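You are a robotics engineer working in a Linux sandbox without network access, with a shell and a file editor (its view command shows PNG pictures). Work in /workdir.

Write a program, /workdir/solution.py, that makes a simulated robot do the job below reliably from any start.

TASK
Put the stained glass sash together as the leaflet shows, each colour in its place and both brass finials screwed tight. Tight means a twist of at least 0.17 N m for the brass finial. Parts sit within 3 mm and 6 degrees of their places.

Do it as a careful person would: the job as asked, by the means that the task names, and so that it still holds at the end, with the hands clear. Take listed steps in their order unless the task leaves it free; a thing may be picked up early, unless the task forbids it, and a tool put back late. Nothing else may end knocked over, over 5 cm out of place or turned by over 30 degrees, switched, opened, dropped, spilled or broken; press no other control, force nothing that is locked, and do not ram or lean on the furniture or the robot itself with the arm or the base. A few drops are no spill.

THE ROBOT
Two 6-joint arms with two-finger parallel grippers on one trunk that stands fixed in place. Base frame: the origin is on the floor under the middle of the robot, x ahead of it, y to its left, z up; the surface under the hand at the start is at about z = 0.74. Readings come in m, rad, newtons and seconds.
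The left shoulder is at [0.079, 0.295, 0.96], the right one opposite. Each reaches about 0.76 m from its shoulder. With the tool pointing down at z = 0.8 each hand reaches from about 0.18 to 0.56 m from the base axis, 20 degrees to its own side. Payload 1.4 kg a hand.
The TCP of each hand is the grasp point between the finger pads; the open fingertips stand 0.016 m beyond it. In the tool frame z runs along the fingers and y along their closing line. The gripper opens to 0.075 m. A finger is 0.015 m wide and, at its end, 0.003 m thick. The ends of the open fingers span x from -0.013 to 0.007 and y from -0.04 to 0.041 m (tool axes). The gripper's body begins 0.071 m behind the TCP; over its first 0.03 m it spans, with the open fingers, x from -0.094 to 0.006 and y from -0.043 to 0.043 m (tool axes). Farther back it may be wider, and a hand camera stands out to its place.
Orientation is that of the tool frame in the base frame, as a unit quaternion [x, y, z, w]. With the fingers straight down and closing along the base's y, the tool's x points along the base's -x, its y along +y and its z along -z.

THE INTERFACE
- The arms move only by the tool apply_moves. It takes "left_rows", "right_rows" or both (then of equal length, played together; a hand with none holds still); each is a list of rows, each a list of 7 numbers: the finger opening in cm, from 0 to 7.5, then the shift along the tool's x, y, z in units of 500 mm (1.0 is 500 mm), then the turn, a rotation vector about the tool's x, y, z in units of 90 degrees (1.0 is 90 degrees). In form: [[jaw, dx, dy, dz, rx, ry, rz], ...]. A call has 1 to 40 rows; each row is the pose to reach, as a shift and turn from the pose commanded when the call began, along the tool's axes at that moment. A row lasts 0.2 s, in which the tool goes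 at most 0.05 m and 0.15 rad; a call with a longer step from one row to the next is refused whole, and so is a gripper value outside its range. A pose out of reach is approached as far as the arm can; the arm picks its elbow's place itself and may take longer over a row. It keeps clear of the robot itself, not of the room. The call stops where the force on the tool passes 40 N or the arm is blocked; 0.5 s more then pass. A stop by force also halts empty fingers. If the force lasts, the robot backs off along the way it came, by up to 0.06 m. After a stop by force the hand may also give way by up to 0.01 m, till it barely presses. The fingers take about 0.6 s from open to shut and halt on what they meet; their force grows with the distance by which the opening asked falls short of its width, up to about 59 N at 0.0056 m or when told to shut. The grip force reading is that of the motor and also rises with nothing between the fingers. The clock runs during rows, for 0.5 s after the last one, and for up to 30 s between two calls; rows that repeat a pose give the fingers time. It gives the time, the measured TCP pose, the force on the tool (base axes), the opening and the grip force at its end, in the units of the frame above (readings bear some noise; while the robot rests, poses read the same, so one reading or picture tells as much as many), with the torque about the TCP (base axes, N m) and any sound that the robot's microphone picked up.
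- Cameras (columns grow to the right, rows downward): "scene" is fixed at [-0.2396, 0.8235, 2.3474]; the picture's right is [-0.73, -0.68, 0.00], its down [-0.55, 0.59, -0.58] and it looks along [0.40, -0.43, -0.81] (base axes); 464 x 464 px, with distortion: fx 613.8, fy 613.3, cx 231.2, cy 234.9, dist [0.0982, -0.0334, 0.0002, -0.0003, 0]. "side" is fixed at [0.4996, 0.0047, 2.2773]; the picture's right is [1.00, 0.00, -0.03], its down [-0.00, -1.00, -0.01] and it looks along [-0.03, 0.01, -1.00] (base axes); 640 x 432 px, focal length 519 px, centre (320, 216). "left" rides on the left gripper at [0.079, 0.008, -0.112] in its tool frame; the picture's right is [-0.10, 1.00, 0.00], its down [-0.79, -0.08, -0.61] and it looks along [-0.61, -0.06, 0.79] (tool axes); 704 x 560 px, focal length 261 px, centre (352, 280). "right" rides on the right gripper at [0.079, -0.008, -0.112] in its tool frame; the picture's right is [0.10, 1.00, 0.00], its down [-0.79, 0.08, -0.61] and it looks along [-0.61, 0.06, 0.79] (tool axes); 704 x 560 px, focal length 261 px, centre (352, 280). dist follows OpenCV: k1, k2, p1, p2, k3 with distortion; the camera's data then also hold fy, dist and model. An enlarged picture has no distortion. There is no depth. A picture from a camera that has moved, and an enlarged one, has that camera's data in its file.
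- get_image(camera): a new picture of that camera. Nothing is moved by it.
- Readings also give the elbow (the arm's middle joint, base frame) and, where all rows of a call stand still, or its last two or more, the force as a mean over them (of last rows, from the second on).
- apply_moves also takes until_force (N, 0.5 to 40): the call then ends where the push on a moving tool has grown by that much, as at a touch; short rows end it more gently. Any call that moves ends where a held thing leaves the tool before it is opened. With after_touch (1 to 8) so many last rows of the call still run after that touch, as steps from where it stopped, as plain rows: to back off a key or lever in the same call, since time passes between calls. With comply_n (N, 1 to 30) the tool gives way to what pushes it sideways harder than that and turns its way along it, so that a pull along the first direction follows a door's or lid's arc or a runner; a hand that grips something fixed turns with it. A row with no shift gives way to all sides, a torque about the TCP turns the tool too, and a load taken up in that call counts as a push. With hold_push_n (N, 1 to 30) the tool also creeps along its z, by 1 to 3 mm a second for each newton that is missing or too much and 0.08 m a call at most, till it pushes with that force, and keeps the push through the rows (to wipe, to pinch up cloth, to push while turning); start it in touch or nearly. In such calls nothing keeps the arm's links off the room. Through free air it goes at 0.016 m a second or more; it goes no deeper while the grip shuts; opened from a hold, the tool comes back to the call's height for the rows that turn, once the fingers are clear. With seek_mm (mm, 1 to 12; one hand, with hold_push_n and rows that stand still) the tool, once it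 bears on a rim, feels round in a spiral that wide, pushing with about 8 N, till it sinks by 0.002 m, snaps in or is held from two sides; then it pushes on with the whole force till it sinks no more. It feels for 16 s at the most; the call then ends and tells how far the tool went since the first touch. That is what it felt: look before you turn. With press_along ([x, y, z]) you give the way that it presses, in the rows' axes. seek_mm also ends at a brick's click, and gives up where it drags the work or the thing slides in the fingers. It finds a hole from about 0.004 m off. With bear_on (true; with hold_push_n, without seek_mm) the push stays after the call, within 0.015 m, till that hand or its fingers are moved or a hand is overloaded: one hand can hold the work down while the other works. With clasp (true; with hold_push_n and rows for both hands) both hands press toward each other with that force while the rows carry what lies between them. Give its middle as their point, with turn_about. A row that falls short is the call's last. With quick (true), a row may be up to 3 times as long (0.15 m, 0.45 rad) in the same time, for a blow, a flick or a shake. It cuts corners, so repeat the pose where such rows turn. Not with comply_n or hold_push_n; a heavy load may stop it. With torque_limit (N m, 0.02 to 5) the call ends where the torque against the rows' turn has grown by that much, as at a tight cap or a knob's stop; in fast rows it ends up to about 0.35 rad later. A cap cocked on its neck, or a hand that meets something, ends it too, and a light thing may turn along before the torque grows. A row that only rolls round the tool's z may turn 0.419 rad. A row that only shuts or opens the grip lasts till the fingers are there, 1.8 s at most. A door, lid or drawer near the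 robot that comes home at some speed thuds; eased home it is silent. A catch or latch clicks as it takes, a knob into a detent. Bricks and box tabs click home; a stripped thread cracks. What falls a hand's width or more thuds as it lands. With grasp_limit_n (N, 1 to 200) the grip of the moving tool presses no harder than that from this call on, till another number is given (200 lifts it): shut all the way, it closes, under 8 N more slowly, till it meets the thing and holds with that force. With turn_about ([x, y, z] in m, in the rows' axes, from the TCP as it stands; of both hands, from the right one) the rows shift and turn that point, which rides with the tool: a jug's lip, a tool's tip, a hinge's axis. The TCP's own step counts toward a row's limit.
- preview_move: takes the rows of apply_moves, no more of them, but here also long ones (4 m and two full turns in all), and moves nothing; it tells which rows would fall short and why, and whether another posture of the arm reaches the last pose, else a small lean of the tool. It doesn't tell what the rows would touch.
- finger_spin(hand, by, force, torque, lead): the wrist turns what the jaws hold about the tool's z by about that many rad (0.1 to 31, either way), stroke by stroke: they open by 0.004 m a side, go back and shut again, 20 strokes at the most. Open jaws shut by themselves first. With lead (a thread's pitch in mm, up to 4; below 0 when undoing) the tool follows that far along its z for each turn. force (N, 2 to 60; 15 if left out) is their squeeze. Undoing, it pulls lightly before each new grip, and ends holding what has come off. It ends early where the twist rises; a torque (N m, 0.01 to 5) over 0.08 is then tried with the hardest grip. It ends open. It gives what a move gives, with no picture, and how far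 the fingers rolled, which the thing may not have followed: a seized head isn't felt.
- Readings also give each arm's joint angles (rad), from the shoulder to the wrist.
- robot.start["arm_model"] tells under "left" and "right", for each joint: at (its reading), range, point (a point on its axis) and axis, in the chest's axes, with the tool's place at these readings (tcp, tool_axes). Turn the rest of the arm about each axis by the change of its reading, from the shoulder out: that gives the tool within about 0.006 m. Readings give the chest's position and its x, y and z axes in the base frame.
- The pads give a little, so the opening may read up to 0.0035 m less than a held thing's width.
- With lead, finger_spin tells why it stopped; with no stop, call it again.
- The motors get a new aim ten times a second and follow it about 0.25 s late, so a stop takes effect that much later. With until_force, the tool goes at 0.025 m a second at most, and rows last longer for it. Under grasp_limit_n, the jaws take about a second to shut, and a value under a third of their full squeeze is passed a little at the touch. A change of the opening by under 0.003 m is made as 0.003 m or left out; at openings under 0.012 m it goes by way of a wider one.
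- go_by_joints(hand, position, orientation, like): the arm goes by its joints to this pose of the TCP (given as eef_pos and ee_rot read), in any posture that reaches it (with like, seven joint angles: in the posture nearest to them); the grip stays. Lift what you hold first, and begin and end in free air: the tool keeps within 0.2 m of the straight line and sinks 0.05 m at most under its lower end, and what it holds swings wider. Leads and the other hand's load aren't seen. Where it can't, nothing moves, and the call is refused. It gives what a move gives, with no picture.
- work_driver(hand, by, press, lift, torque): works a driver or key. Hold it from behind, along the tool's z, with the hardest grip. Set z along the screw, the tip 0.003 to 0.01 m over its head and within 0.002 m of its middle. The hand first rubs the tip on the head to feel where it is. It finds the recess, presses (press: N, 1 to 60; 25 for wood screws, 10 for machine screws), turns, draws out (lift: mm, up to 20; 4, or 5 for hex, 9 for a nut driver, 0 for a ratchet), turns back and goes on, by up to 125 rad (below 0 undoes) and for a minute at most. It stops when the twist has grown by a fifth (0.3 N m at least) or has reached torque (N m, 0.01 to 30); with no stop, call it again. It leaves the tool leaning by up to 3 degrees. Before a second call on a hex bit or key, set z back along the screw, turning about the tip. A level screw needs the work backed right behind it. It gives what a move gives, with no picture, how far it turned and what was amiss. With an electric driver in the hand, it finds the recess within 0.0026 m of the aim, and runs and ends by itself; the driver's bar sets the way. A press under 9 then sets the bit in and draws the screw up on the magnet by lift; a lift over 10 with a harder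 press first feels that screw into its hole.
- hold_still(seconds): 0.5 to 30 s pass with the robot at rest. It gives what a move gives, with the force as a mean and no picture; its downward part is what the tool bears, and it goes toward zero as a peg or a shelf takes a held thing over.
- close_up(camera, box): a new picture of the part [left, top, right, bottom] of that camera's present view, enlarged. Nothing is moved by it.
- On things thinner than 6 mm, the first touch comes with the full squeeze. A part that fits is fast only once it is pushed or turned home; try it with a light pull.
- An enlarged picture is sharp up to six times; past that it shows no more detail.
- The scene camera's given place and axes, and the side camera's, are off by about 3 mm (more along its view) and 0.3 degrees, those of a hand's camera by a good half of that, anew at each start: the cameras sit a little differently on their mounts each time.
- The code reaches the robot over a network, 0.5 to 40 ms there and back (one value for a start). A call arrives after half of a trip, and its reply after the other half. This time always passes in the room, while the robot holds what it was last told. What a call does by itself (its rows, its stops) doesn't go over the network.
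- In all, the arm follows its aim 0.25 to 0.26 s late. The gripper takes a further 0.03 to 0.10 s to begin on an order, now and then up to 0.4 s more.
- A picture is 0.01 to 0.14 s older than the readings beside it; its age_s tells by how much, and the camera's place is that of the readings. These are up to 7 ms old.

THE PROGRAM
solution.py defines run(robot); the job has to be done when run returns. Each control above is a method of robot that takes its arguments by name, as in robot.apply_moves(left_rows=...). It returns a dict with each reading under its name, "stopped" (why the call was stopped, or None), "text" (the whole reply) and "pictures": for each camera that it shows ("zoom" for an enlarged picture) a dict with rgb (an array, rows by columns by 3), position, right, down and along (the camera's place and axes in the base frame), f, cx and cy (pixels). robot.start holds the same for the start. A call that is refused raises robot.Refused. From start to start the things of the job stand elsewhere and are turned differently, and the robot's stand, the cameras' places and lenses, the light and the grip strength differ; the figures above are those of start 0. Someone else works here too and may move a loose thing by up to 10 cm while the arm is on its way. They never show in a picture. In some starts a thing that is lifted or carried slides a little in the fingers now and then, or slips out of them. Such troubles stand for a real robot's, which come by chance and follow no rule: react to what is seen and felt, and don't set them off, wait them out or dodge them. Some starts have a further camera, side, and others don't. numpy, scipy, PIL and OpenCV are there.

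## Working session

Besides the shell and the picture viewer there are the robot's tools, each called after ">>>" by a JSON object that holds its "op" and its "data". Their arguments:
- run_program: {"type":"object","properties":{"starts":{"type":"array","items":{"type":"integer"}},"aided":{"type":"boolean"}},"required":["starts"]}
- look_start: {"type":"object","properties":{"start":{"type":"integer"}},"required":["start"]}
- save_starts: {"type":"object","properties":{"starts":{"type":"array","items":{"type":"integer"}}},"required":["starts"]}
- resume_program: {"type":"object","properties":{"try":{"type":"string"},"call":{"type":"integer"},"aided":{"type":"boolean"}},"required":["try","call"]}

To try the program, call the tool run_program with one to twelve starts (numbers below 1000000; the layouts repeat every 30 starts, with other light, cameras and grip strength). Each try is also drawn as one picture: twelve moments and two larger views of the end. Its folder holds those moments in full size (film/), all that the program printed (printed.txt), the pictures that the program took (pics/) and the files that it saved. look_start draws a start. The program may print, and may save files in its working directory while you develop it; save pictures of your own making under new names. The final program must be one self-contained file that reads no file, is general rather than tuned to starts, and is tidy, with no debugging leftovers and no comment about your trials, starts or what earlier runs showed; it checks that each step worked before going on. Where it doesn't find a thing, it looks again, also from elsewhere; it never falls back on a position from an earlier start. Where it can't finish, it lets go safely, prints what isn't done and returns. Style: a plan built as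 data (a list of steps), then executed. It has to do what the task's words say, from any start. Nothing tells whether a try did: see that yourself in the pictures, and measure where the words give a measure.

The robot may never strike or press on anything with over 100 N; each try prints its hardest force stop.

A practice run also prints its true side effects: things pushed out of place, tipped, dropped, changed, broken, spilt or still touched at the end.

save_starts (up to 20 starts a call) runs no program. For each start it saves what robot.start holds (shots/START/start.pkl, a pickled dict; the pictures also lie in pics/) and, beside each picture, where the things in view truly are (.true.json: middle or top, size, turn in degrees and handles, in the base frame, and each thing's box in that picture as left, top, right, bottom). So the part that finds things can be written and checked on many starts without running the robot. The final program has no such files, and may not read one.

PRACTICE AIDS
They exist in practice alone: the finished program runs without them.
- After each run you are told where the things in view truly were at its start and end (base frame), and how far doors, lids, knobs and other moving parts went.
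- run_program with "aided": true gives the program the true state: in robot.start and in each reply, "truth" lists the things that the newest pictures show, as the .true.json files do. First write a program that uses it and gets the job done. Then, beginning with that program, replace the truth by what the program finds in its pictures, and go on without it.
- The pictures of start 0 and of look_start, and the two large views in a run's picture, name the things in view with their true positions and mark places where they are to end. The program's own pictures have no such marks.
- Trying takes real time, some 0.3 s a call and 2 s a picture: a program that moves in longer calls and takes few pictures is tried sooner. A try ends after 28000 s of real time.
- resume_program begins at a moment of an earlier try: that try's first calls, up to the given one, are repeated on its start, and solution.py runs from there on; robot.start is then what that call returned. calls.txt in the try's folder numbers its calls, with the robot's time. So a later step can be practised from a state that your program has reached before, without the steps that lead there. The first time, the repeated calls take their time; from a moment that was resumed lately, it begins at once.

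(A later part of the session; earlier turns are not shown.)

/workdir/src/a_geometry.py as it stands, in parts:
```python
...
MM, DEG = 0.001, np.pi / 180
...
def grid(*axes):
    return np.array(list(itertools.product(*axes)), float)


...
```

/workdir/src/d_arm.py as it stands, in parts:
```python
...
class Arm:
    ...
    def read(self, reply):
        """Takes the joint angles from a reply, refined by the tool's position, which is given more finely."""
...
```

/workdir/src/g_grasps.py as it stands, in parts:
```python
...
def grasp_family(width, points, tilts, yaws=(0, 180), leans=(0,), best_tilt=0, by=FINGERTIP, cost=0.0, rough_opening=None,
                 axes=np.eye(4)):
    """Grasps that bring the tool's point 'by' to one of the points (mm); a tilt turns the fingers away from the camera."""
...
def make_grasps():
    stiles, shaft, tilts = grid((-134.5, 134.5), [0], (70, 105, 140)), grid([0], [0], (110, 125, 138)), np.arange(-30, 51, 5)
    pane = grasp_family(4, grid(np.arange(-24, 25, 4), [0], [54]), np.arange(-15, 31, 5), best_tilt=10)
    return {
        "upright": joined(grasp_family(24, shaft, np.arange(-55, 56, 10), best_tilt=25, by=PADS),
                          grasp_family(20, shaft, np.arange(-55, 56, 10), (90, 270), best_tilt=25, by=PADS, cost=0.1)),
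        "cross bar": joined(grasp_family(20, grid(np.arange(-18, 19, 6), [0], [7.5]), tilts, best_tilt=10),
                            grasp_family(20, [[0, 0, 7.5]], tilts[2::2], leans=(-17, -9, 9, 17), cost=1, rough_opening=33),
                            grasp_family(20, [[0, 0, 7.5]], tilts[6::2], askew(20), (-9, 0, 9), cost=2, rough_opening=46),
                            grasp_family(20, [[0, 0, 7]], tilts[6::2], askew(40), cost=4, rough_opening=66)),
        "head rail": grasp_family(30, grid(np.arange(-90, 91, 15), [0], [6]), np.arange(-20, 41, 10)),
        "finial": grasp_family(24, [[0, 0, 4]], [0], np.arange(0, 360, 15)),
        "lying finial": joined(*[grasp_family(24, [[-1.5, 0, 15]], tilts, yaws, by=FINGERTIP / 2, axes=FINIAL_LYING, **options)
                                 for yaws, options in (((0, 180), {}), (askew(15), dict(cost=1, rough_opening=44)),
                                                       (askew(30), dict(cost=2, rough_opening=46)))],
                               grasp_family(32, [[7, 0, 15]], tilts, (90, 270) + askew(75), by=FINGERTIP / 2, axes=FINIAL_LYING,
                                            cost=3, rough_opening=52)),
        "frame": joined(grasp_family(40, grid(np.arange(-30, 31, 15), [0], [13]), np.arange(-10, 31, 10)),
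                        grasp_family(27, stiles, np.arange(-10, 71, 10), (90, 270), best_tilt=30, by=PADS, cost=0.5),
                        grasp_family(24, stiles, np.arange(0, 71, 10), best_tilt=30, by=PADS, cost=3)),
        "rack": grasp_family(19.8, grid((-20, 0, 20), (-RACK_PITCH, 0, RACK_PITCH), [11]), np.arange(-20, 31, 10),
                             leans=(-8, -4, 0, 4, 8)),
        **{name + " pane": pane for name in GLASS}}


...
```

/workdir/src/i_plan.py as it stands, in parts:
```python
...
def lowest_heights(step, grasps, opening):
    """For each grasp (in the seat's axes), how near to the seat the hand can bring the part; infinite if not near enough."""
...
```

```bash
cd /workdir && cat src/i_plan.py; cat dev/devlib.py dev/mock.py dev/ex5.py scratch/m1.py scratch/lib2.py scratch/p1.py scratch/mo.py
```

```text
# ---------------------------------------------------------------------------------------------------------------------
# The steps of the leaflet. A part's seat lies at x along the frame and z above the table; 'entry' is the height over
# the seat at which it first meets the frame, and 'fall' how far over the seat it may be let go, where the wedge-shaped
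# fingers can't follow it down between the uprights. All in mm.

Step = namedtuple("Step", "kind x z entry fall")
STEPS = [
    *[Step("upright", x, 9, 17, 0) for x in (-MORTISE_X, MORTISE_X)],
    *[Step(colour + " pane", x, 26, 137, 36) for colour, x in (("blue", BAY_X), ("red", 0), ("blue", -BAY_X))],
    *[Step("cross bar", x, 86.7, 76.3, 24) for x in (-BAY_X, 0, BAY_X)],
    *[Step(colour + " pane", x, 97.4, 65.6, 0) for colour, x in (("yellow", BAY_X), ("green", 0), ("yellow", -BAY_X))],
    Step("head rail", 0, STILE_TOP, 32, 0),
    *[Step("finial", x, STILE_TOP + 20, 12, 0) for x in (-STUD_X, STUD_X)],
]
FLIPS = turn(Z, [0, np.pi])


def seat_of(step, height=0.0):
    return shift([step.x * MM, 0, step.z * MM + height])


# ---------------------------------------------------------------------------------------------------------------------
# Planning, on tables of poses: which hand takes a part and how, and what has to be moved first to bring it in reach.

Carry = namedtuple("Carry", "body arm grasp goal cost")
Placed = namedtuple("Placed", "shape name")
LEVEL_LOADS = ("frame", "rack")


def lift_of(body):
    return 0.024 if isinstance(body.carrier, Body) else 0.008


def moved(standing, body, T):
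    """The poses after a body has been put at T, along with what it carries."""
    change = T @ inverse(standing[body])
    riders = [b for b, P in standing.items() if b is body or isinstance(b, Body) and b.rides_on(body)
              and np.allclose(inverse(standing[body]) @ P, inverse(body.pose()) @ b.pose(), atol=0.01)]
    return {**standing, **{b: change @ standing[b] for b in riders}}


def without(standing, body):
    return {b: T for b, T in standing.items() if not (isinstance(b, Body) and b.rides_on(body))}


def built_before(step):
    """The frame and the parts that are in it when a step begins, in the frame's axes."""
    return {Placed(SHAPES["frame"], None): np.eye(4), **{Placed(SHAPES[s.kind], s): seat_of(s) for s in STEPS[:STEPS.index(step)]}}


def lowest_heights(step, grasps, opening):
    """For each grasp (in the seat's axes), how near to the seat the hand can bring the part; infinite if not near enough."""
    heights = np.r_[np.arange(0, step.fall + 1, 2), np.linspace(step.fall + 8, step.entry + 20, 3)] * MM
    built, hand = built_before(step), hand_balls(opening)
    free = np.ones(len(grasps), bool)
    lowest = np.full(len(grasps), np.inf)
    for height in heights[::-1]:
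        free[free] = gaps(apply(seat_of(step, height) @ grasps[free], hand[:, :3]), hand[:, 3], built) > 1.5 * MM
        lowest[free & (height <= step.fall * MM)] = height
    return lowest


class Planner:
    def __init__(self, scene):
        self.scene, self.frame, self.falls = scene, scene.all("frame")[0], {}
        self.random = np.random.default_rng(0)

    def seat_costs(self, arm, step, site):
        """The cost of each grasp of the part, either way round, for setting it into the frame at that site."""
        grasps = GRASPS[step.kind]
        poses = FLIPS[:, None] @ grasps.poses
        if step not in self.falls:
            self.falls[step] = lowest_heights(step, poses.reshape(-1, 4, 4), grasps.widths.max() + 4 * MM).reshape(2, -1)
        costs = np.where(grasps.rough, np.inf, grasps.costs + 80 * self.falls[step])
        able = np.isfinite(costs)
        heights = np.array([self.falls[step][able], np.full(able.sum(), (step.entry + 22) * MM)])
        q = arm.solve(site @ shift(heights[..., None] * Z) @ seat_of(step) @ poses[able], margin=1.3)
        costs[able] += posture_costs(q).max(axis=0)
        if step.kind == "head rail":
            costs += 10 * np.abs(grasps.poses[:, 0, 3] + 0.04 * np.sign(grasps.poses[:, 0, 0]) * -1)
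        return costs

    def fitting(self, step, part, standing, arms=None):
        """The best way to take a part and set it into the frame, or None."""
        if is_lying(standing[part]) and part.kind == "finial":
            return None
        best = None
        for arm in arms or self.scene.arms:
            costs = self.seat_costs(arm, step, standing[self.frame])
            able = np.flatnonzero(np.isfinite(costs).any(axis=0))
            if len(able):
                costs = costs[:, able] + reach_costs(arm, standing[part], chosen(GRASPS[part.kind], able), standing, lift_of(part))
                flip, k = np.unravel_index(costs.argmin(), costs.shape)
                if costs[flip, k] < (best.cost if best else np.inf):
                    best = Carry(part, arm, chosen(GRASPS[part.kind], able[k]), FLIPS[flip], costs[flip, k])
        return best

    def level_path(self, arm, body, grasp, standing, goal):
        """Poses along which a heavy body can be carried level to the goal, or None."""
        start, others = standing[body], without(standing, body)
        load, step = load_points(self.scene, body), as_twist(inverse(start) @ goal)
        slides = body.kind == "frame" and grasp.widths < 0.025
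        for height, lead in itertools.product((0.002,) if slides else (0.008, 0.045, 0.07, 0.1), (1, 2, 0.5)):
            share = np.linspace(0, 1, 25)
            poses = shift(height * Z) @ start @ shift(np.outer(share, step[:3])) @ turn(Z, share ** lead * step[5])
            q = arm.solve(poses @ grasp.poses)
            if np.isnan(q).any() or np.abs(np.diff(q, axis=0)).max() > 0.5:
                continue
            room = np.minimum(gaps(apply(poses, load), 0, others), hand_gaps(arm, q, grasp.widths, others))
            if np.all(room > np.minimum(0.014, np.minimum(room[0] + 0.05 * share, room[-1] + 0.05 * share[::-1]) - 2 * MM)):
                return poses
        return None

    def carrying(self, body, standing, goals, worth, tries=60, enough=3):
        """The best way to carry a body to one of the goals; worth(goal) gives the further cost of leaving it there."""
        grasps, takes = grasps_of(body, standing[body]), []
        for arm in self.scene.arms:
            costs = grasps.costs + reach_costs(arm, standing[body], grasps, standing, lift_of(body))
            if is_lying(standing[body]) and not is_lying(goals[0]):
                costs[grasps.rough] = np.inf
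            able = np.argsort(costs)[:min(40, np.isfinite(costs).sum())]
            if len(able):
                reach = np.isfinite(posture_costs(arm.solve(goals[:, None] @ grasps.poses[able[::1 + len(able) // 8]]))).any(axis=1)
                takes.append((arm, chosen(grasps, able), costs[able], reach))
        found = []
        for k in np.flatnonzero(np.any([reach for *_, reach in takes] or [[False]], axis=0))[:tries]:
            after = moved(standing, body, goals[k])
            ways = []
            for arm, able, costs, reach in takes:
                if reach[k]:
                    total = costs + reach_costs(arm, goals[k], able, after, 0.02)
                    ways += [Carry(body, arm, chosen(able, j), goals[k], total[j]) for j in np.flatnonzero(np.isfinite(total))]
            ways = sorted(ways, key=lambda way: way.cost)[:10]
            further = worth(goals[k]) if ways else np.inf
            way = np.isfinite(further) and next((way for way in ways if body.kind not in LEVEL_LOADS or
                                                 self.level_path(way.arm, body, way.grasp, standing, way.goal) is not None), None)
            if way:
                found.append(way._replace(cost=way.cost + further))
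                if len(found) >= enough:
                    break
        return min(found, key=lambda way: way.cost, default=None)

    def free_places(self, body, rests, worlds, margin):
        """Poses on the table that keep a margin from everything in each of these worlds; the handier ones first."""
        spots = grid(np.arange(0.24, 0.62, 0.02), np.arange(-0.56, 0.57, 0.02), [TABLE_Z])
        goals = shift(spots) @ turn(Z, self.random.uniform(0, 2 * np.pi, (4, len(spots))))
        goals = goals.reshape(-1, 4, 4) @ rests[self.random.integers(len(rests), size=4 * len(spots))]
        points = apply(goals, body.shape.skin[::1 + len(body.shape.skin) // 30])
        goals[:, 2, 3] += TABLE_Z - points[..., 2].min(axis=1)
        points[..., 2] = TABLE_Z + 4 * MM
        room = np.min([gaps(points, 0.02, without(world, body)) + 0.02 for world in worlds], axis=0)
        reach = np.min([np.abs(np.linalg.norm(goals[:, :2, 3] - arm_base(hand)[:2], axis=1) - 0.37) for hand in SIDE], axis=0)
        costs = 4 * reach - 20 * room + np.abs(goals[:, 1, 3]) + self.random.uniform(0, 0.4, len(goals))
        usable = np.flatnonzero((room > margin) & (self.scene.inside_table(points).min(axis=1) > 0.03))
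        return goals[usable[np.argsort(costs[usable])]]

    def fitting_cost(self, step, part, standing):
        way = self.fitting(step, part, standing)
        return way.cost if way else np.inf

    def errand(self, step, part, now, later, reserved):
        """A move, to be made now, that brings a part nearer to being fitted when the table looks as it will later."""
        if isinstance(part.carrier, Body):
            return self.rack_errand(step, part, now, later, reserved) if part.carrier.kind == "rack" else None

        def attempt(rests, worth, tries=60):
            goals = self.free_places(part, rests, [now, later, reserved], 0.022)
            return len(goals) and self.carrying(part, now, goals, worth, tries)

        def fit_from(goal):
            return self.fitting_cost(step, part, {**later, part: at_rest(part, goal)})

        def handy(goal):
            grasps = grasps_of(part, goal)
            grasps = chosen(grasps, ~grasps.rough & (grasps.poses[:, 2, 2] < -0.4))
            return min(reach_costs(arm, goal, grasps, {**later, part: goal}, 0.02).min() + 10 * abs(goal[1, 3] - later[self.frame][1, 3])
                       for arm in self.scene.arms)

        if part.kind != "finial":
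            return attempt(np.eye(4)[None], fit_from) or attempt(np.eye(4)[None], handy)
        if not is_lying(now[part]):
            return attempt(np.eye(4)[None], fit_from)
        return attempt(turn(Y, np.array([0, 10, 20]) * DEG), fit_from, 150) or attempt(FINIAL_LYING[None], handy)

    def rack_errand(self, step, pane, now, later, reserved):
        rack = pane.carrier
        nearer, aside, yaw = grid(np.arange(-0.02, 0.17, 0.01), np.arange(-0.06, 0.061, 0.015), (-0.25, 0, 0.25)).T
        order = np.argsort(np.hypot(nearer, 1.3 * aside) + 0.05 * np.abs(yaw))
        goals = (shift(np.column_stack([-nearer, aside, 0 * yaw])) @ now[rack] @ turn(Z, yaw))[order]
        points = apply(goals, rack.shape.skin[::4])
        room = np.min([gaps(points, 0, without(world, rack)) for world in (now, later)], axis=0)
        goals = goals[(room > 0.012) & (self.scene.inside_table(points).min(axis=1) > 0.02)]
        seats = {arm: np.isfinite(self.seat_costs(arm, step, later[self.frame])).any(axis=0) for arm in self.scene.arms}
        grasps = pane.relative() @ GRASPS[pane.kind].poses
        goals = goals[np.any([(posture_costs(arm.solve(shift(0.024 * Z) @ goals[:, None] @ grasps[able][::3])) < 0.8).any(axis=1)
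                              for arm, able in seats.items() if able.any()] or [np.zeros(len(goals), bool)], axis=0)]
        return len(goals) and self.carrying(rack, now, goals, lambda goal: self.fitting_cost(step, pane, moved(later, rack, goal)), enough=1)

    def jobs(self, steps, standing):
        """Gives each step its part: of a kind, the farther left a part stands, the farther left its seat."""
        parts = {}
        for kind in {step.kind for step in steps}:
            loose = sorted((body for body in self.scene.all(kind) if body.carrier is not self.frame), key=lambda b: standing[b][1, 3])
            parts.update(zip(sorted((step for step in steps if step.kind == kind), key=lambda step: step.x), loose))
        return [(step, parts[step]) for step in steps]

    def preparation(self, site, jobs, now, reserved):
        """The moves that clear the site, bring the parts in reach and the frame to the site, and the steps left in doubt."""
        moves, framed = [], np.allclose(now[self.frame][:3], site[:3], atol=0.012)
        outline = {Placed(self.frame.shape, "site"): site}
        errands = {part: 0 for _, part in jobs}
        while True:
            later, doubtful, move, blocked = {**now, self.frame: site}, 0, None, False
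            for step, part in jobs:
                in_the_way = not framed and gaps(apply(now[part], part.shape.skin)[None], 0, outline)[0] < 0.012
                if in_the_way or not self.fitting(step, part, later):
                    move = errands[part] < 3 and self.errand(step, part, now, later, reserved)
                    if move:
                        errands[part] += 1
                        break
                    doubtful, blocked = doubtful + 1, blocked or in_the_way
                later[part] = site @ seat_of(step)
            if not move and not framed:
                move = not blocked and self.carrying(self.frame, now, site @ FLIPS, lambda goal: 0)
                if not move:
                    return moves, len(jobs)
                framed = True
            if not move:
                return moves, doubtful
            moves.append(move)
            now = moved(now, move.body, site if move.body is self.frame else at_rest(move.body, move.goal))

    def sites(self, standing):
        """Places for the frame from which every seat is in reach, the most promising first."""
        x, y, yaw = grid(np.arange(0.33, 0.455, 0.01), np.arange(-0.1, 0.101, 0.0125), np.arange(70, 111, 10) * DEG).T
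        sites = shift(np.column_stack([x, y, 0 * x + TABLE_Z])) @ turn(Z, yaw)
        points = apply(sites, self.frame.shape.skin[self.frame.shape.skin[:, 2] < 0.01][::2])
        costs = 12 * np.abs(x - 0.37) + 6 * np.abs(y) + 1.5 * np.abs(yaw - np.pi / 2)
        costs[self.scene.inside_table(points).min(axis=1) < 0.02] = np.inf
        for body, T in without(standing, self.frame).items():
            if body.carrier is None:
                room = gaps(points, 0.02, {body: T}) + 0.02
                costs += np.where(room < 0.012, np.inf, 30 * (0.05 - room)) if body.kind in FIXTURES else 0.4 * (room < 0.012) + 0.3 * (room < 0.035)
        tried = np.zeros((0, 3))
        for k in np.argsort(costs)[:np.isfinite(costs).sum()]:
            if np.all(np.linalg.norm((tried - [x[k], y[k], yaw[k]]) * [1, 1, 0.12], axis=1) > 0.024):
                tried = np.vstack([tried, [x[k], y[k], yaw[k]]])
                if all(min(self.seat_costs(arm, step, sites[k]).min() for arm in self.scene.arms) < np.inf for step in STEPS[::-1]):
                    yield sites[k]


FIXTURES = ("rack", "block", "leaflet")


def at_rest(body, T):
    """The pose in which a body comes to rest on the table when it is let go at T."""
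    rest = FINIAL_LYING if body.kind == "finial" and is_lying(T) else np.eye(4)
    T = T @ inverse(rest)
    return shift([*T[:2, 3], TABLE_Z]) @ turn(Z, np.arctan2(T[1, 0] - T[0, 1], T[0, 0] + T[1, 1])) @ rest
import pickle,time,json,glob,os,sys
np.set_printoptions(precision=2, suppress=True, linewidth=200)
def from_truth(scene,things):
    th={(t['name'],tuple(t['centre'])):t for t in things}
    racks=[]
    for t in th.values():
        T=shift([*t['centre'][:2],TABLE_Z])@turn(Z,t['yaw']*DEG)
        k={'sash frame':'frame','cross bar':'cross bar','head rail':'head rail','yellow pane':'rack','brass finial':'finial'}.get(t['name'])
        if k=='finial': T=T@shift([-.016,0,.012])@turn(Y,np.pi/2)
        if k: scene.add(k,None,T,table_doubt(T,1,1 if k!='finial' else 5))
    U=[t for t in th.values() if t['name']=='upright bar']
    T=shift([*np.mean([t['centre'][:2] for t in U],0),TABLE_Z])@turn(Z,U[0]['yaw']*DEG); blk=scene.add('block',None,T,table_doubt(T,1,1))
    for s in (-1,1): scene.add('upright',blk,shift([0,s*.035,.006]),doubt([.5,.5,.2],[.5,.5,1]))
    for t in th.values():
        if t['name'].endswith(' pane'):
            r=min(scene.all('rack'),key=lambda r:np.linalg.norm(r.centre()-t['centre'])); y=apply(inverse(r.pose()),[t['centre']])[0,1]
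            scene.add(t['name'],r,shift([0,round(y/.06)*.06,.006]),doubt([1,.4,.2],[1.5,.1,.5]))
def overlay(scene,view,name=None,bodies=None):
    im=np.clip(255*(view.rgb/255)**0.8,0,255).astype(np.uint8).copy()
    for b in bodies or scene.bodies:
        o=Outline(view,b,scene,True)
        if len(o.rows)<3: continue
        o.probe(FINEST); o.evidence(np.zeros(6))
        for p,w,sg in zip(o.pixels,o.weights,o.signed): cv2.circle(im,(int(p[0]*16),int(p[1]*16)),12,((0,255,0) if sg else (0,255,255)) if w>.25 else (255,0,255),-1,cv2.LINE_AA,4)
    if name: cv2.imwrite(name,im[...,::-1],[cv2.IMWRITE_JPEG_QUALITY,88] if name.endswith('jpg') else [])
    return im
def tw(T): t=as_twist(T); return np.r_[t[:3]/MM,t[3:]/DEG]
class Mock:
    class Refused(Exception): pass
    def __init__(s,n):
        s.start=pickle.load(open(f'/workdir/shots/{n}/start.pkl','rb')); s.start['truth']=things(n)
        s.q={h:np.delete(s.start[h+'_joint angles'],2) for h in SIDE}; s.w={h:.075 for h in SIDE}; s.calls=0; s.rows=0; s.pics=0; s.width_of=lambda h:0.02
    def reply(s,**k):
        s.calls+=1; r=dict(stopped=None,text='',t=0,**k)
        for h in SIDE:
            r[h+'_joint angles']=np.insert(s.q[h],2,0).tolist(); r[h+'_eef_pos']=chain(h,s.q[h])[6,:3,3].tolist(); r[h+'_grip_width']=s.w[h]
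            r[h+'_gripper_force']=0; r[h+'_mean force']=r[h+'_wrist_force']=r[h+'_wrist_torque']=[0,0,0]
        return r
    def apply_moves(s,left_rows=None,right_rows=None,**k):
        for h,rows in (('left',left_rows),('right',right_rows)):
            if rows is None: continue
            assert 1<=len(rows)<=40; T0=chain(h,s.q[h])[6]; P=T0; s.rows+=len(rows)
            for r in rows:
                assert 0<=r[0]<=7.5
                T=T0@as_pose(np.array(r[1:])*np.repeat([.5,np.pi/2],3)); d=as_twist(inverse(P)@T); P=T
                assert np.linalg.norm(d[:3])<=.05 and (np.linalg.norm(d[3:])<=.15 or np.linalg.norm(d[3:5])<1e-3 and abs(d[5])<.419),d
            s.q[h]=joints_for(h,T); assert not np.isnan(s.q[h]).any(); s.w[h]=r[0]/100 if r[0]>0 else s.width_of(h)
        return s.reply()
    def go_by_joints(s,hand,position,orientation,like): s.q[hand]=joints_for(hand,pose(position,Rotation.from_quat(orientation))); return s.reply()
    def hold_still(s,seconds): return s.reply()
    def finger_spin(s,**k): r=s.reply(); r['stopped']='tight'; return r
    def get_image(s,camera): s.pics+=1; return s.reply(pictures={camera:s.start['pictures'][camera]})
    def close_up(s,camera,box): s.pics+=1; return s.reply(pictures={'zoom':s.start['pictures'][camera]})
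def fit(scene,views,bodies): return {b:.6 for b in bodies}
def overlay(*a,**k): pass
FRICTION*=1e-3
def run(robot):
    H=Hands(robot); sc=H.scene; from_truth(sc,robot.start['truth']); L,R=sc.arms; n=[0]
    def look(arm,pts=None,bodies=None,save=False):
        v=H.picture(arm.camera,pts); s=fit(sc,[v],bodies or sc.bodies); n[0]+=1
        if save: overlay(sc,v,f'o{n[0]:02d}.jpg')
        return s
    F=sc.all('frame')[0]
    for a in sc.arms:
        a.resume(); a.follow([REST],.035); look(a); H.watch(a,F.centre(),distances=(.35,)); look(a,save=True); H.travel(a,REST)
    print([k for k in H.robot.get_image(camera='left') if 'right' not in k])
    G=GRASPS['frame']; st=sc.poses()
    for width in (.027,.024,.040):
        T=F.pose()@G.poses; back=shift(.05*unit(Z-T[:,:3,2]))@T
        q=L.solve(T); qb=L.solve(back); ql=L.solve(shift(.05*Z)@T)
        ok=np.flatnonzero(~np.isnan(q+qb+ql).any(1)&np.isclose(G.widths,width))
        if len(ok): ok=ok[(hand_gaps(L,q[ok],width+.02,sc.poses())>.002)&(hand_gaps(L,qb[ok],width+.02,sc.poses())>.005)]
        print(width,len(ok))
        if not len(ok): continue
        k=ok[np.argmin(G.costs[ok])]; print('grasp',tw(G.poses[k]))
        H.watch(R,F.centre(),busy=[q[k],qb[k]],distances=(.33,))
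        L.grip(width+.02); H.travel(L,qb[k]); look(L); look(R); T=F.pose()@G.poses[k]
        print('arrive',tw(inverse(back[k])@L.pose()))
        L.glide(shift(.012*unit(Z-T[:3,2]))@T); look(L); T=F.pose()@G.poses[k]
        for i in range(3): L.steer(T); print('  miss',L.miss(T)*1000,tw(inverse(T)@L.pose())[3:])
        L.grip(0); print('w',L.width,L.reply['left_gripper_force'],'F',robot.hold_still(seconds=1)['left_mean force'])
        F.put(L,inverse(L.pose())@F.pose(),doubt(1,1)); T0=L.pose()
        for h in (.015,.03,.05):
            L.glide(shift(h*Z)@T0); L.glide(shift(h*Z)@T0); F.loosen(doubt(5,4)); s=look(R,save=True)
            print(h,s.get(F),'tool',tw(inverse(T0)@L.pose()),'frame',tw(F.pose())[:3],'tilt',np.degrees(F.pose()[2,:2]),robot.hold_still(seconds=1)['left_mean force'])
        L.glide(shift(-.002*Z)@T0); L.grip(width+.02); T=F.pose(); yaw=np.arctan2(T[1,0],T[0,0]); T=shift([*T[:2,3],TABLE_Z])@turn(Z,yaw)
        F.put(None,T,table_doubt(T,5,3)); look(R); L.glide(shift(.05*unit(Z-T0[:3,2]))@T0); look(L); print('lags',L.lags*1000)
    H.travel(L,REST)
exec(open('/workdir/scratch/lib2.py').read())
for f in ['/workdir/dev/mock.py',sys.argv[1]]: exec(compile(open(f).read(),f,'exec'))
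t=time.time(); m=Mock(int(sys.argv[2])); run(m); print(m.calls,m.rows,m.pics,time.time()-t)
import glob
for f in sorted(glob.glob('/workdir/src/[a-y]_*.py'))+['/workdir/dev/devlib.py']: exec(compile(open(f).read(),f,'exec'))
class Stub:
    def __init__(s,n): s.start=pickle.load(open(f'/workdir/shots/{n}/start.pkl','rb'))
def things(n): return [t for f in glob.glob(f'/workdir/shots/{n}/pics/*.true.json') for t in json.load(open(f))['things']]
exec(open('/workdir/scratch/lib2.py').read())
def xy(T): return '(%.0f,%.0f,%.0f)'%(T[0,3]*100,T[1,3]*100,np.degrees(np.arctan2(T[1,1],T[0,1]))-90)
falls={}
for s in map(int,sys.argv[1:]):
    sc=Scene(Stub(s)); from_truth(sc,things(s)); P=Planner(sc); P.falls=falls; now=sc.poses(); t=time.time()
    for site in itertools.islice(P.sites(now),5):
        moves,bad=P.preparation(site,P.jobs(STEPS,now),now,{})
        print(s,'site',xy(site),'bad',bad,'%.0fs'%(time.time()-t),' '.join(f"{m.body.kind[:3]}{m.arm.hand[0].upper()}{'~'*int(m.grasp.rough)}{'!'*int(m.body.kind=='frame' and m.grasp.widths<.025)}{'^'*int(m.body.kind=='finial' and not is_lying(m.goal))}" for m in moves),flush=True)
        if not bad: break
if len(sys.argv)==2:
    for st,f in falls.items(): print(st.kind,st.x,np.isfinite(f).sum(),f.min())
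import sys,cv2,numpy as np
# usage: mo.py out cols scale files...
out,cols,sc=sys.argv[1],int(sys.argv[2]),float(sys.argv[3])
ims=[]
for f in sys.argv[4:]:
    rot=f.endswith(':r'); f=f[:-2] if rot else f
    im=cv2.imread(f)
    if rot: im=im[::-1,::-1].copy()
    im=cv2.resize(im,None,fx=sc,fy=sc,interpolation=cv2.INTER_AREA if sc<1 else cv2.INTER_CUBIC)
    cv2.putText(im,f.split('/')[-1][:-4],(3,14),0,0.5,(0,255,255),1); ims.append(im)
H=max(i.shape[0] for i in ims);W=max(i.shape[1] for i in ims)
ims=[cv2.copyMakeBorder(i,0,H-i.shape[0],0,W-i.shape[1],0) for i in ims]
while len(ims)%cols: ims.append(ims[0]*0)
cv2.imwrite(out,np.vstack([np.hstack(ims[i:i+cols]) for i in range(0,len(ims),cols)]))
```

View /workdir/start0/pics/000_scene.png

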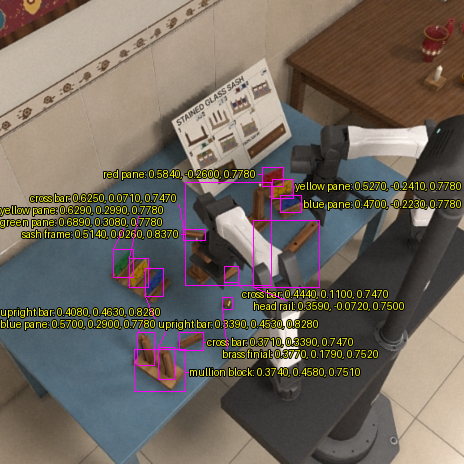

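View /workdir/start0/pics/000_left.png

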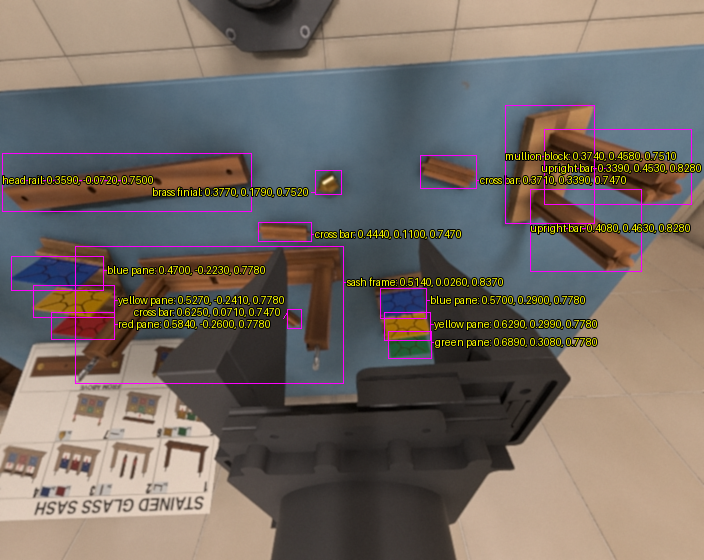

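```bash
cd /workdir && cat > scratch/p2.py <<'EOF'
exec(open('/workdir/scratch/lib2.py').read())
for depth in (56,54):
  for st in STEPS[2:4]+STEPS[5:7]:
    st2=st._replace(fall=60); STEPS2=list(STEPS); i=STEPS.index(st); STEPS[i]=st2
    pts=grid(np.arange(-30,31,3),[0],[depth if 'pane' in st.kind else 7.5]); tilts=np.arange(-30,51,5)
    w=4 if 'pane' in st.kind else 20
    g=grasp_family(w,pts,tilts,yaws=(0,))
    for flip in (0,1):
        f=lowest_heights(st2,FLIPS[flip]@g.poses,(w+4)*MM).reshape(len(pts),len(tilts))
        print(depth,st.kind,st.x,flip,' '.join('%d:%s@%d'%(t,'%.0f'%(f[:,j].min()*1000),pts[f[:,j].argmin(),0]) for j,t in enumerate(tilts) if np.isfinite(f[:,j].min())))
    STEPS[i]=st
EOF
OMP_NUM_THREADS=1 python scratch/p2.py
```

```text
56 blue pane 87.4 0 5:50@-21 10:44@-15 15:38@-9 20:34@-3 25:30@3 30:42@6 35:56@-3
56 blue pane 87.4 1 -10:60@-24 -5:56@-24 0:50@-24 5:46@-21 10:42@-15 15:38@-6 20:36@0 25:36@9 30:34@15 35:46@21 40:58@12
56 red pane 0 0 -10:60@-24 -5:56@-24 0:50@-24 5:46@-21 10:42@-15 15:38@-9 20:40@-9 25:52@-9
56 red pane 0 1 -10:60@-24 -5:56@-24 0:50@-24 5:46@-21 10:42@-15 15:38@-9 20:40@-9 25:52@-9
56 cross bar -87.4 0 -25:56@-24 -20:52@-24 -15:48@-24 -10:44@-24 -5:32@-24 0:28@-24 5:24@-18 10:20@-15 15:16@-6 20:14@0 25:24@9 30:22@15 35:32@21 40:46@0 45:52@-3 50:54@-3
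56 cross bar -87.4 1 -25:56@-24 -20:52@-24 -15:48@-18 -10:44@-24 -5:34@-24 0:28@-24 5:24@-18 10:20@-15 15:16@-9 20:14@-3 25:18@0 30:30@6 35:42@-3 40:56@-12 45:58@-9 50:60@-9
56 cross bar 0 0 -25:56@-24 -20:52@-24 -15:48@-24 -10:44@-24 -5:32@-24 0:28@-24 5:24@-18 10:20@-15 15:18@-9 20:28@-9 25:40@-9 30:52@-9 40:56@-12 45:60@-9
56 cross bar 0 1 -25:56@-24 -20:52@-24 -15:48@-24 -10:44@-24 -5:32@-24 0:28@-24 5:24@-18 10:20@-15 15:18@-9 20:28@-9 25:40@-9 30:52@-9 40:56@-12 45:60@-9
54 blue pane 87.4 0 5:52@-21 10:46@-15 15:40@-9 20:36@-3 25:32@3 30:44@6 35:58@-3
54 blue pane 87.4 1 -5:58@-24 0:52@-24 5:48@-21 10:44@-15 15:40@-6 20:38@0 25:38@9 30:36@15 35:48@21 40:60@12
54 red pane 0 0 -5:58@-24 0:52@-24 5:48@-21 10:44@-15 15:40@-9 20:42@-9 25:54@-9
54 red pane 0 1 -5:58@-24 0:52@-24 5:48@-21 10:44@-15 15:40@-9 20:42@-9 25:54@-9
54 cross bar -87.4 0 -25:56@-24 -20:52@-24 -15:48@-24 -10:44@-24 -5:32@-24 0:28@-24 5:24@-18 10:20@-15 15:16@-6 20:14@0 25:24@9 30:22@15 35:32@21 40:46@0 45:52@-3 50:54@-3
54 cross bar -87.4 1 -25:56@-24 -20:52@-24 -15:48@-18 -10:44@-24 -5:34@-24 0:28@-24 5:24@-18 10:20@-15 15:16@-9 20:14@-3 25:18@0 30:30@6 35:42@-3 40:56@-12 45:58@-9 50:60@-9
54 cross bar 0 0 -25:56@-24 -20:52@-24 -15:48@-24 -10:44@-24 -5:32@-24 0:28@-24 5:24@-18 10:20@-15 15:18@-9 20:28@-9 25:40@-9 30:52@-9 40:56@-12 45:60@-9
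54 cross bar 0 1 -25:56@-24 -20:52@-24 -15:48@-24 -10:44@-24 -5:32@-24 0:28@-24 5:24@-18 10:20@-15 15:18@-9 20:28@-9 25:40@-9 30:52@-9 40:56@-12 45:60@-9
```

```bash
cd /workdir && sed -i 's/x, 26, 137, 36)/x, 26, 137, 48)/; s/86.7, 76.3, 24)/86.7, 76.3, 30)/' src/i_plan.py && sed -i 's/grid(np.arange(-24, 25, 4), \[0\], \[54\])/grid(np.arange(-24, 25, 3), [0], [54])/' src/g_grasps.py && (OMP_NUM_THREADS=1 timeout 550 python scratch/p1.py 0 1 2 3 4 5 6 7 > scratch/pa.txt 2>&1 & OMP_NUM_THREADS=1 timeout 550 python scratch/p1.py 15 16 17 18 19 20 21 22 > scratch/pb.txt 2>&1; wait; cat scratch/pa.txt scratch/pb.txt)
```

```text
0 site (35,-5,90) bad 0 6s croR racL racL heaR finL~ finL^ finL^ fraR
1 site (33,2,90) bad 14 3s croL heaR finR^ finL^
1 site (36,2,90) bad 14 6s croL heaR finR^ finL^
1 site (36,2,70) bad 0 9s croR croL heaR finR^ finL^ fraL
2 site (37,7,-260) bad 1 5s croR heaL finR^ finL finR^ fraL
2 site (40,6,-260) bad 1 9s croR finR^ finL~ finR^ fraL
2 site (34,1,70) bad 0 13s croR heaL finR^ finL~ finL^ fraL
3 site (37,1,90) bad 2 6s croR heaR finR~ finL~ finR~ finL^ fraR
3 site (37,2,80) bad 1 12s croR heaR finR finR^ finL^ fraR
3 site (37,2,-260) bad 1 18s croR heaR finR finR finR^ finL^ fraL
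3 site (34,1,90) bad 1 24s croR heaR finR finR^ finL^ fraL
3 site (40,1,90) bad 1 29s croR heaR finR finL^ finL^ fraR
4 site (38,6,90) bad 0 9s croL racL finR finR finR^ finL finR finR^ fraL croL~
5 site (33,2,80) bad 0 3s croL~ racL heaR finR^ finL^ fraL
6 site (35,1,90) bad 14 3s croL~ heaR finR^ finL^
6 site (38,-0,90) bad 14 5s croL croL~ heaR finR^ finL^
6 site (35,4,90) bad 14 8s croL~ heaR finR^ finL^
6 site (35,-1,90) bad 14 11s croL~ heaR finR^ finL^
6 site (37,1,-260) bad 14 14s croL~ heaR finR^ finL^
7 site (34,-0,-250) bad 0 2s croL finR^ finL^ fraR
15 site (36,-8,90) bad 1 8s racR racL heaR finR finR^ finL^ fraR!
15 site (38,-4,80) bad 1 13s racR racL heaL finR finR^ finL^ fraR
15 site (37,-6,80) bad 1 18s racR racL heaL finR finR^ finL^ fraR
15 site (37,-3,70) bad 1 23s racR racL heaR finR finR^ finL^ fraR
15 site (37,-1,80) bad 1 30s racR croR racL heaR finR finR finR^ finL^ fraR
16 site (39,-4,90) bad 0 3s croL~ racL heaR finR^ finL^ fraL
17 site (33,1,80) bad 0 5s croR heaL finR~ finR^ fraL finL~ finL^
18 site (38,4,90) bad 0 3s croR racL finR~ finR^ finL^ fraL
19 site (36,5,-260) bad 0 6s croR racL heaL finR finL^ finL~ finR^ fraR
20 site (41,-5,80) bad 0 4s racR croR croL~ racL finR~ finL^ finL^ fraL
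21 site (38,-0,90) bad 0 5s croR croL croL~ finR finR^ finL~ finL^ fraL
22 site (37,-3,90) bad 1 9s croR croL~ heaR finR finL finL^ finL finL finL fraR
22 site (34,-3,90) bad 0 16s croL~ heaR finR finR^ finL finL finL^ fraR
```

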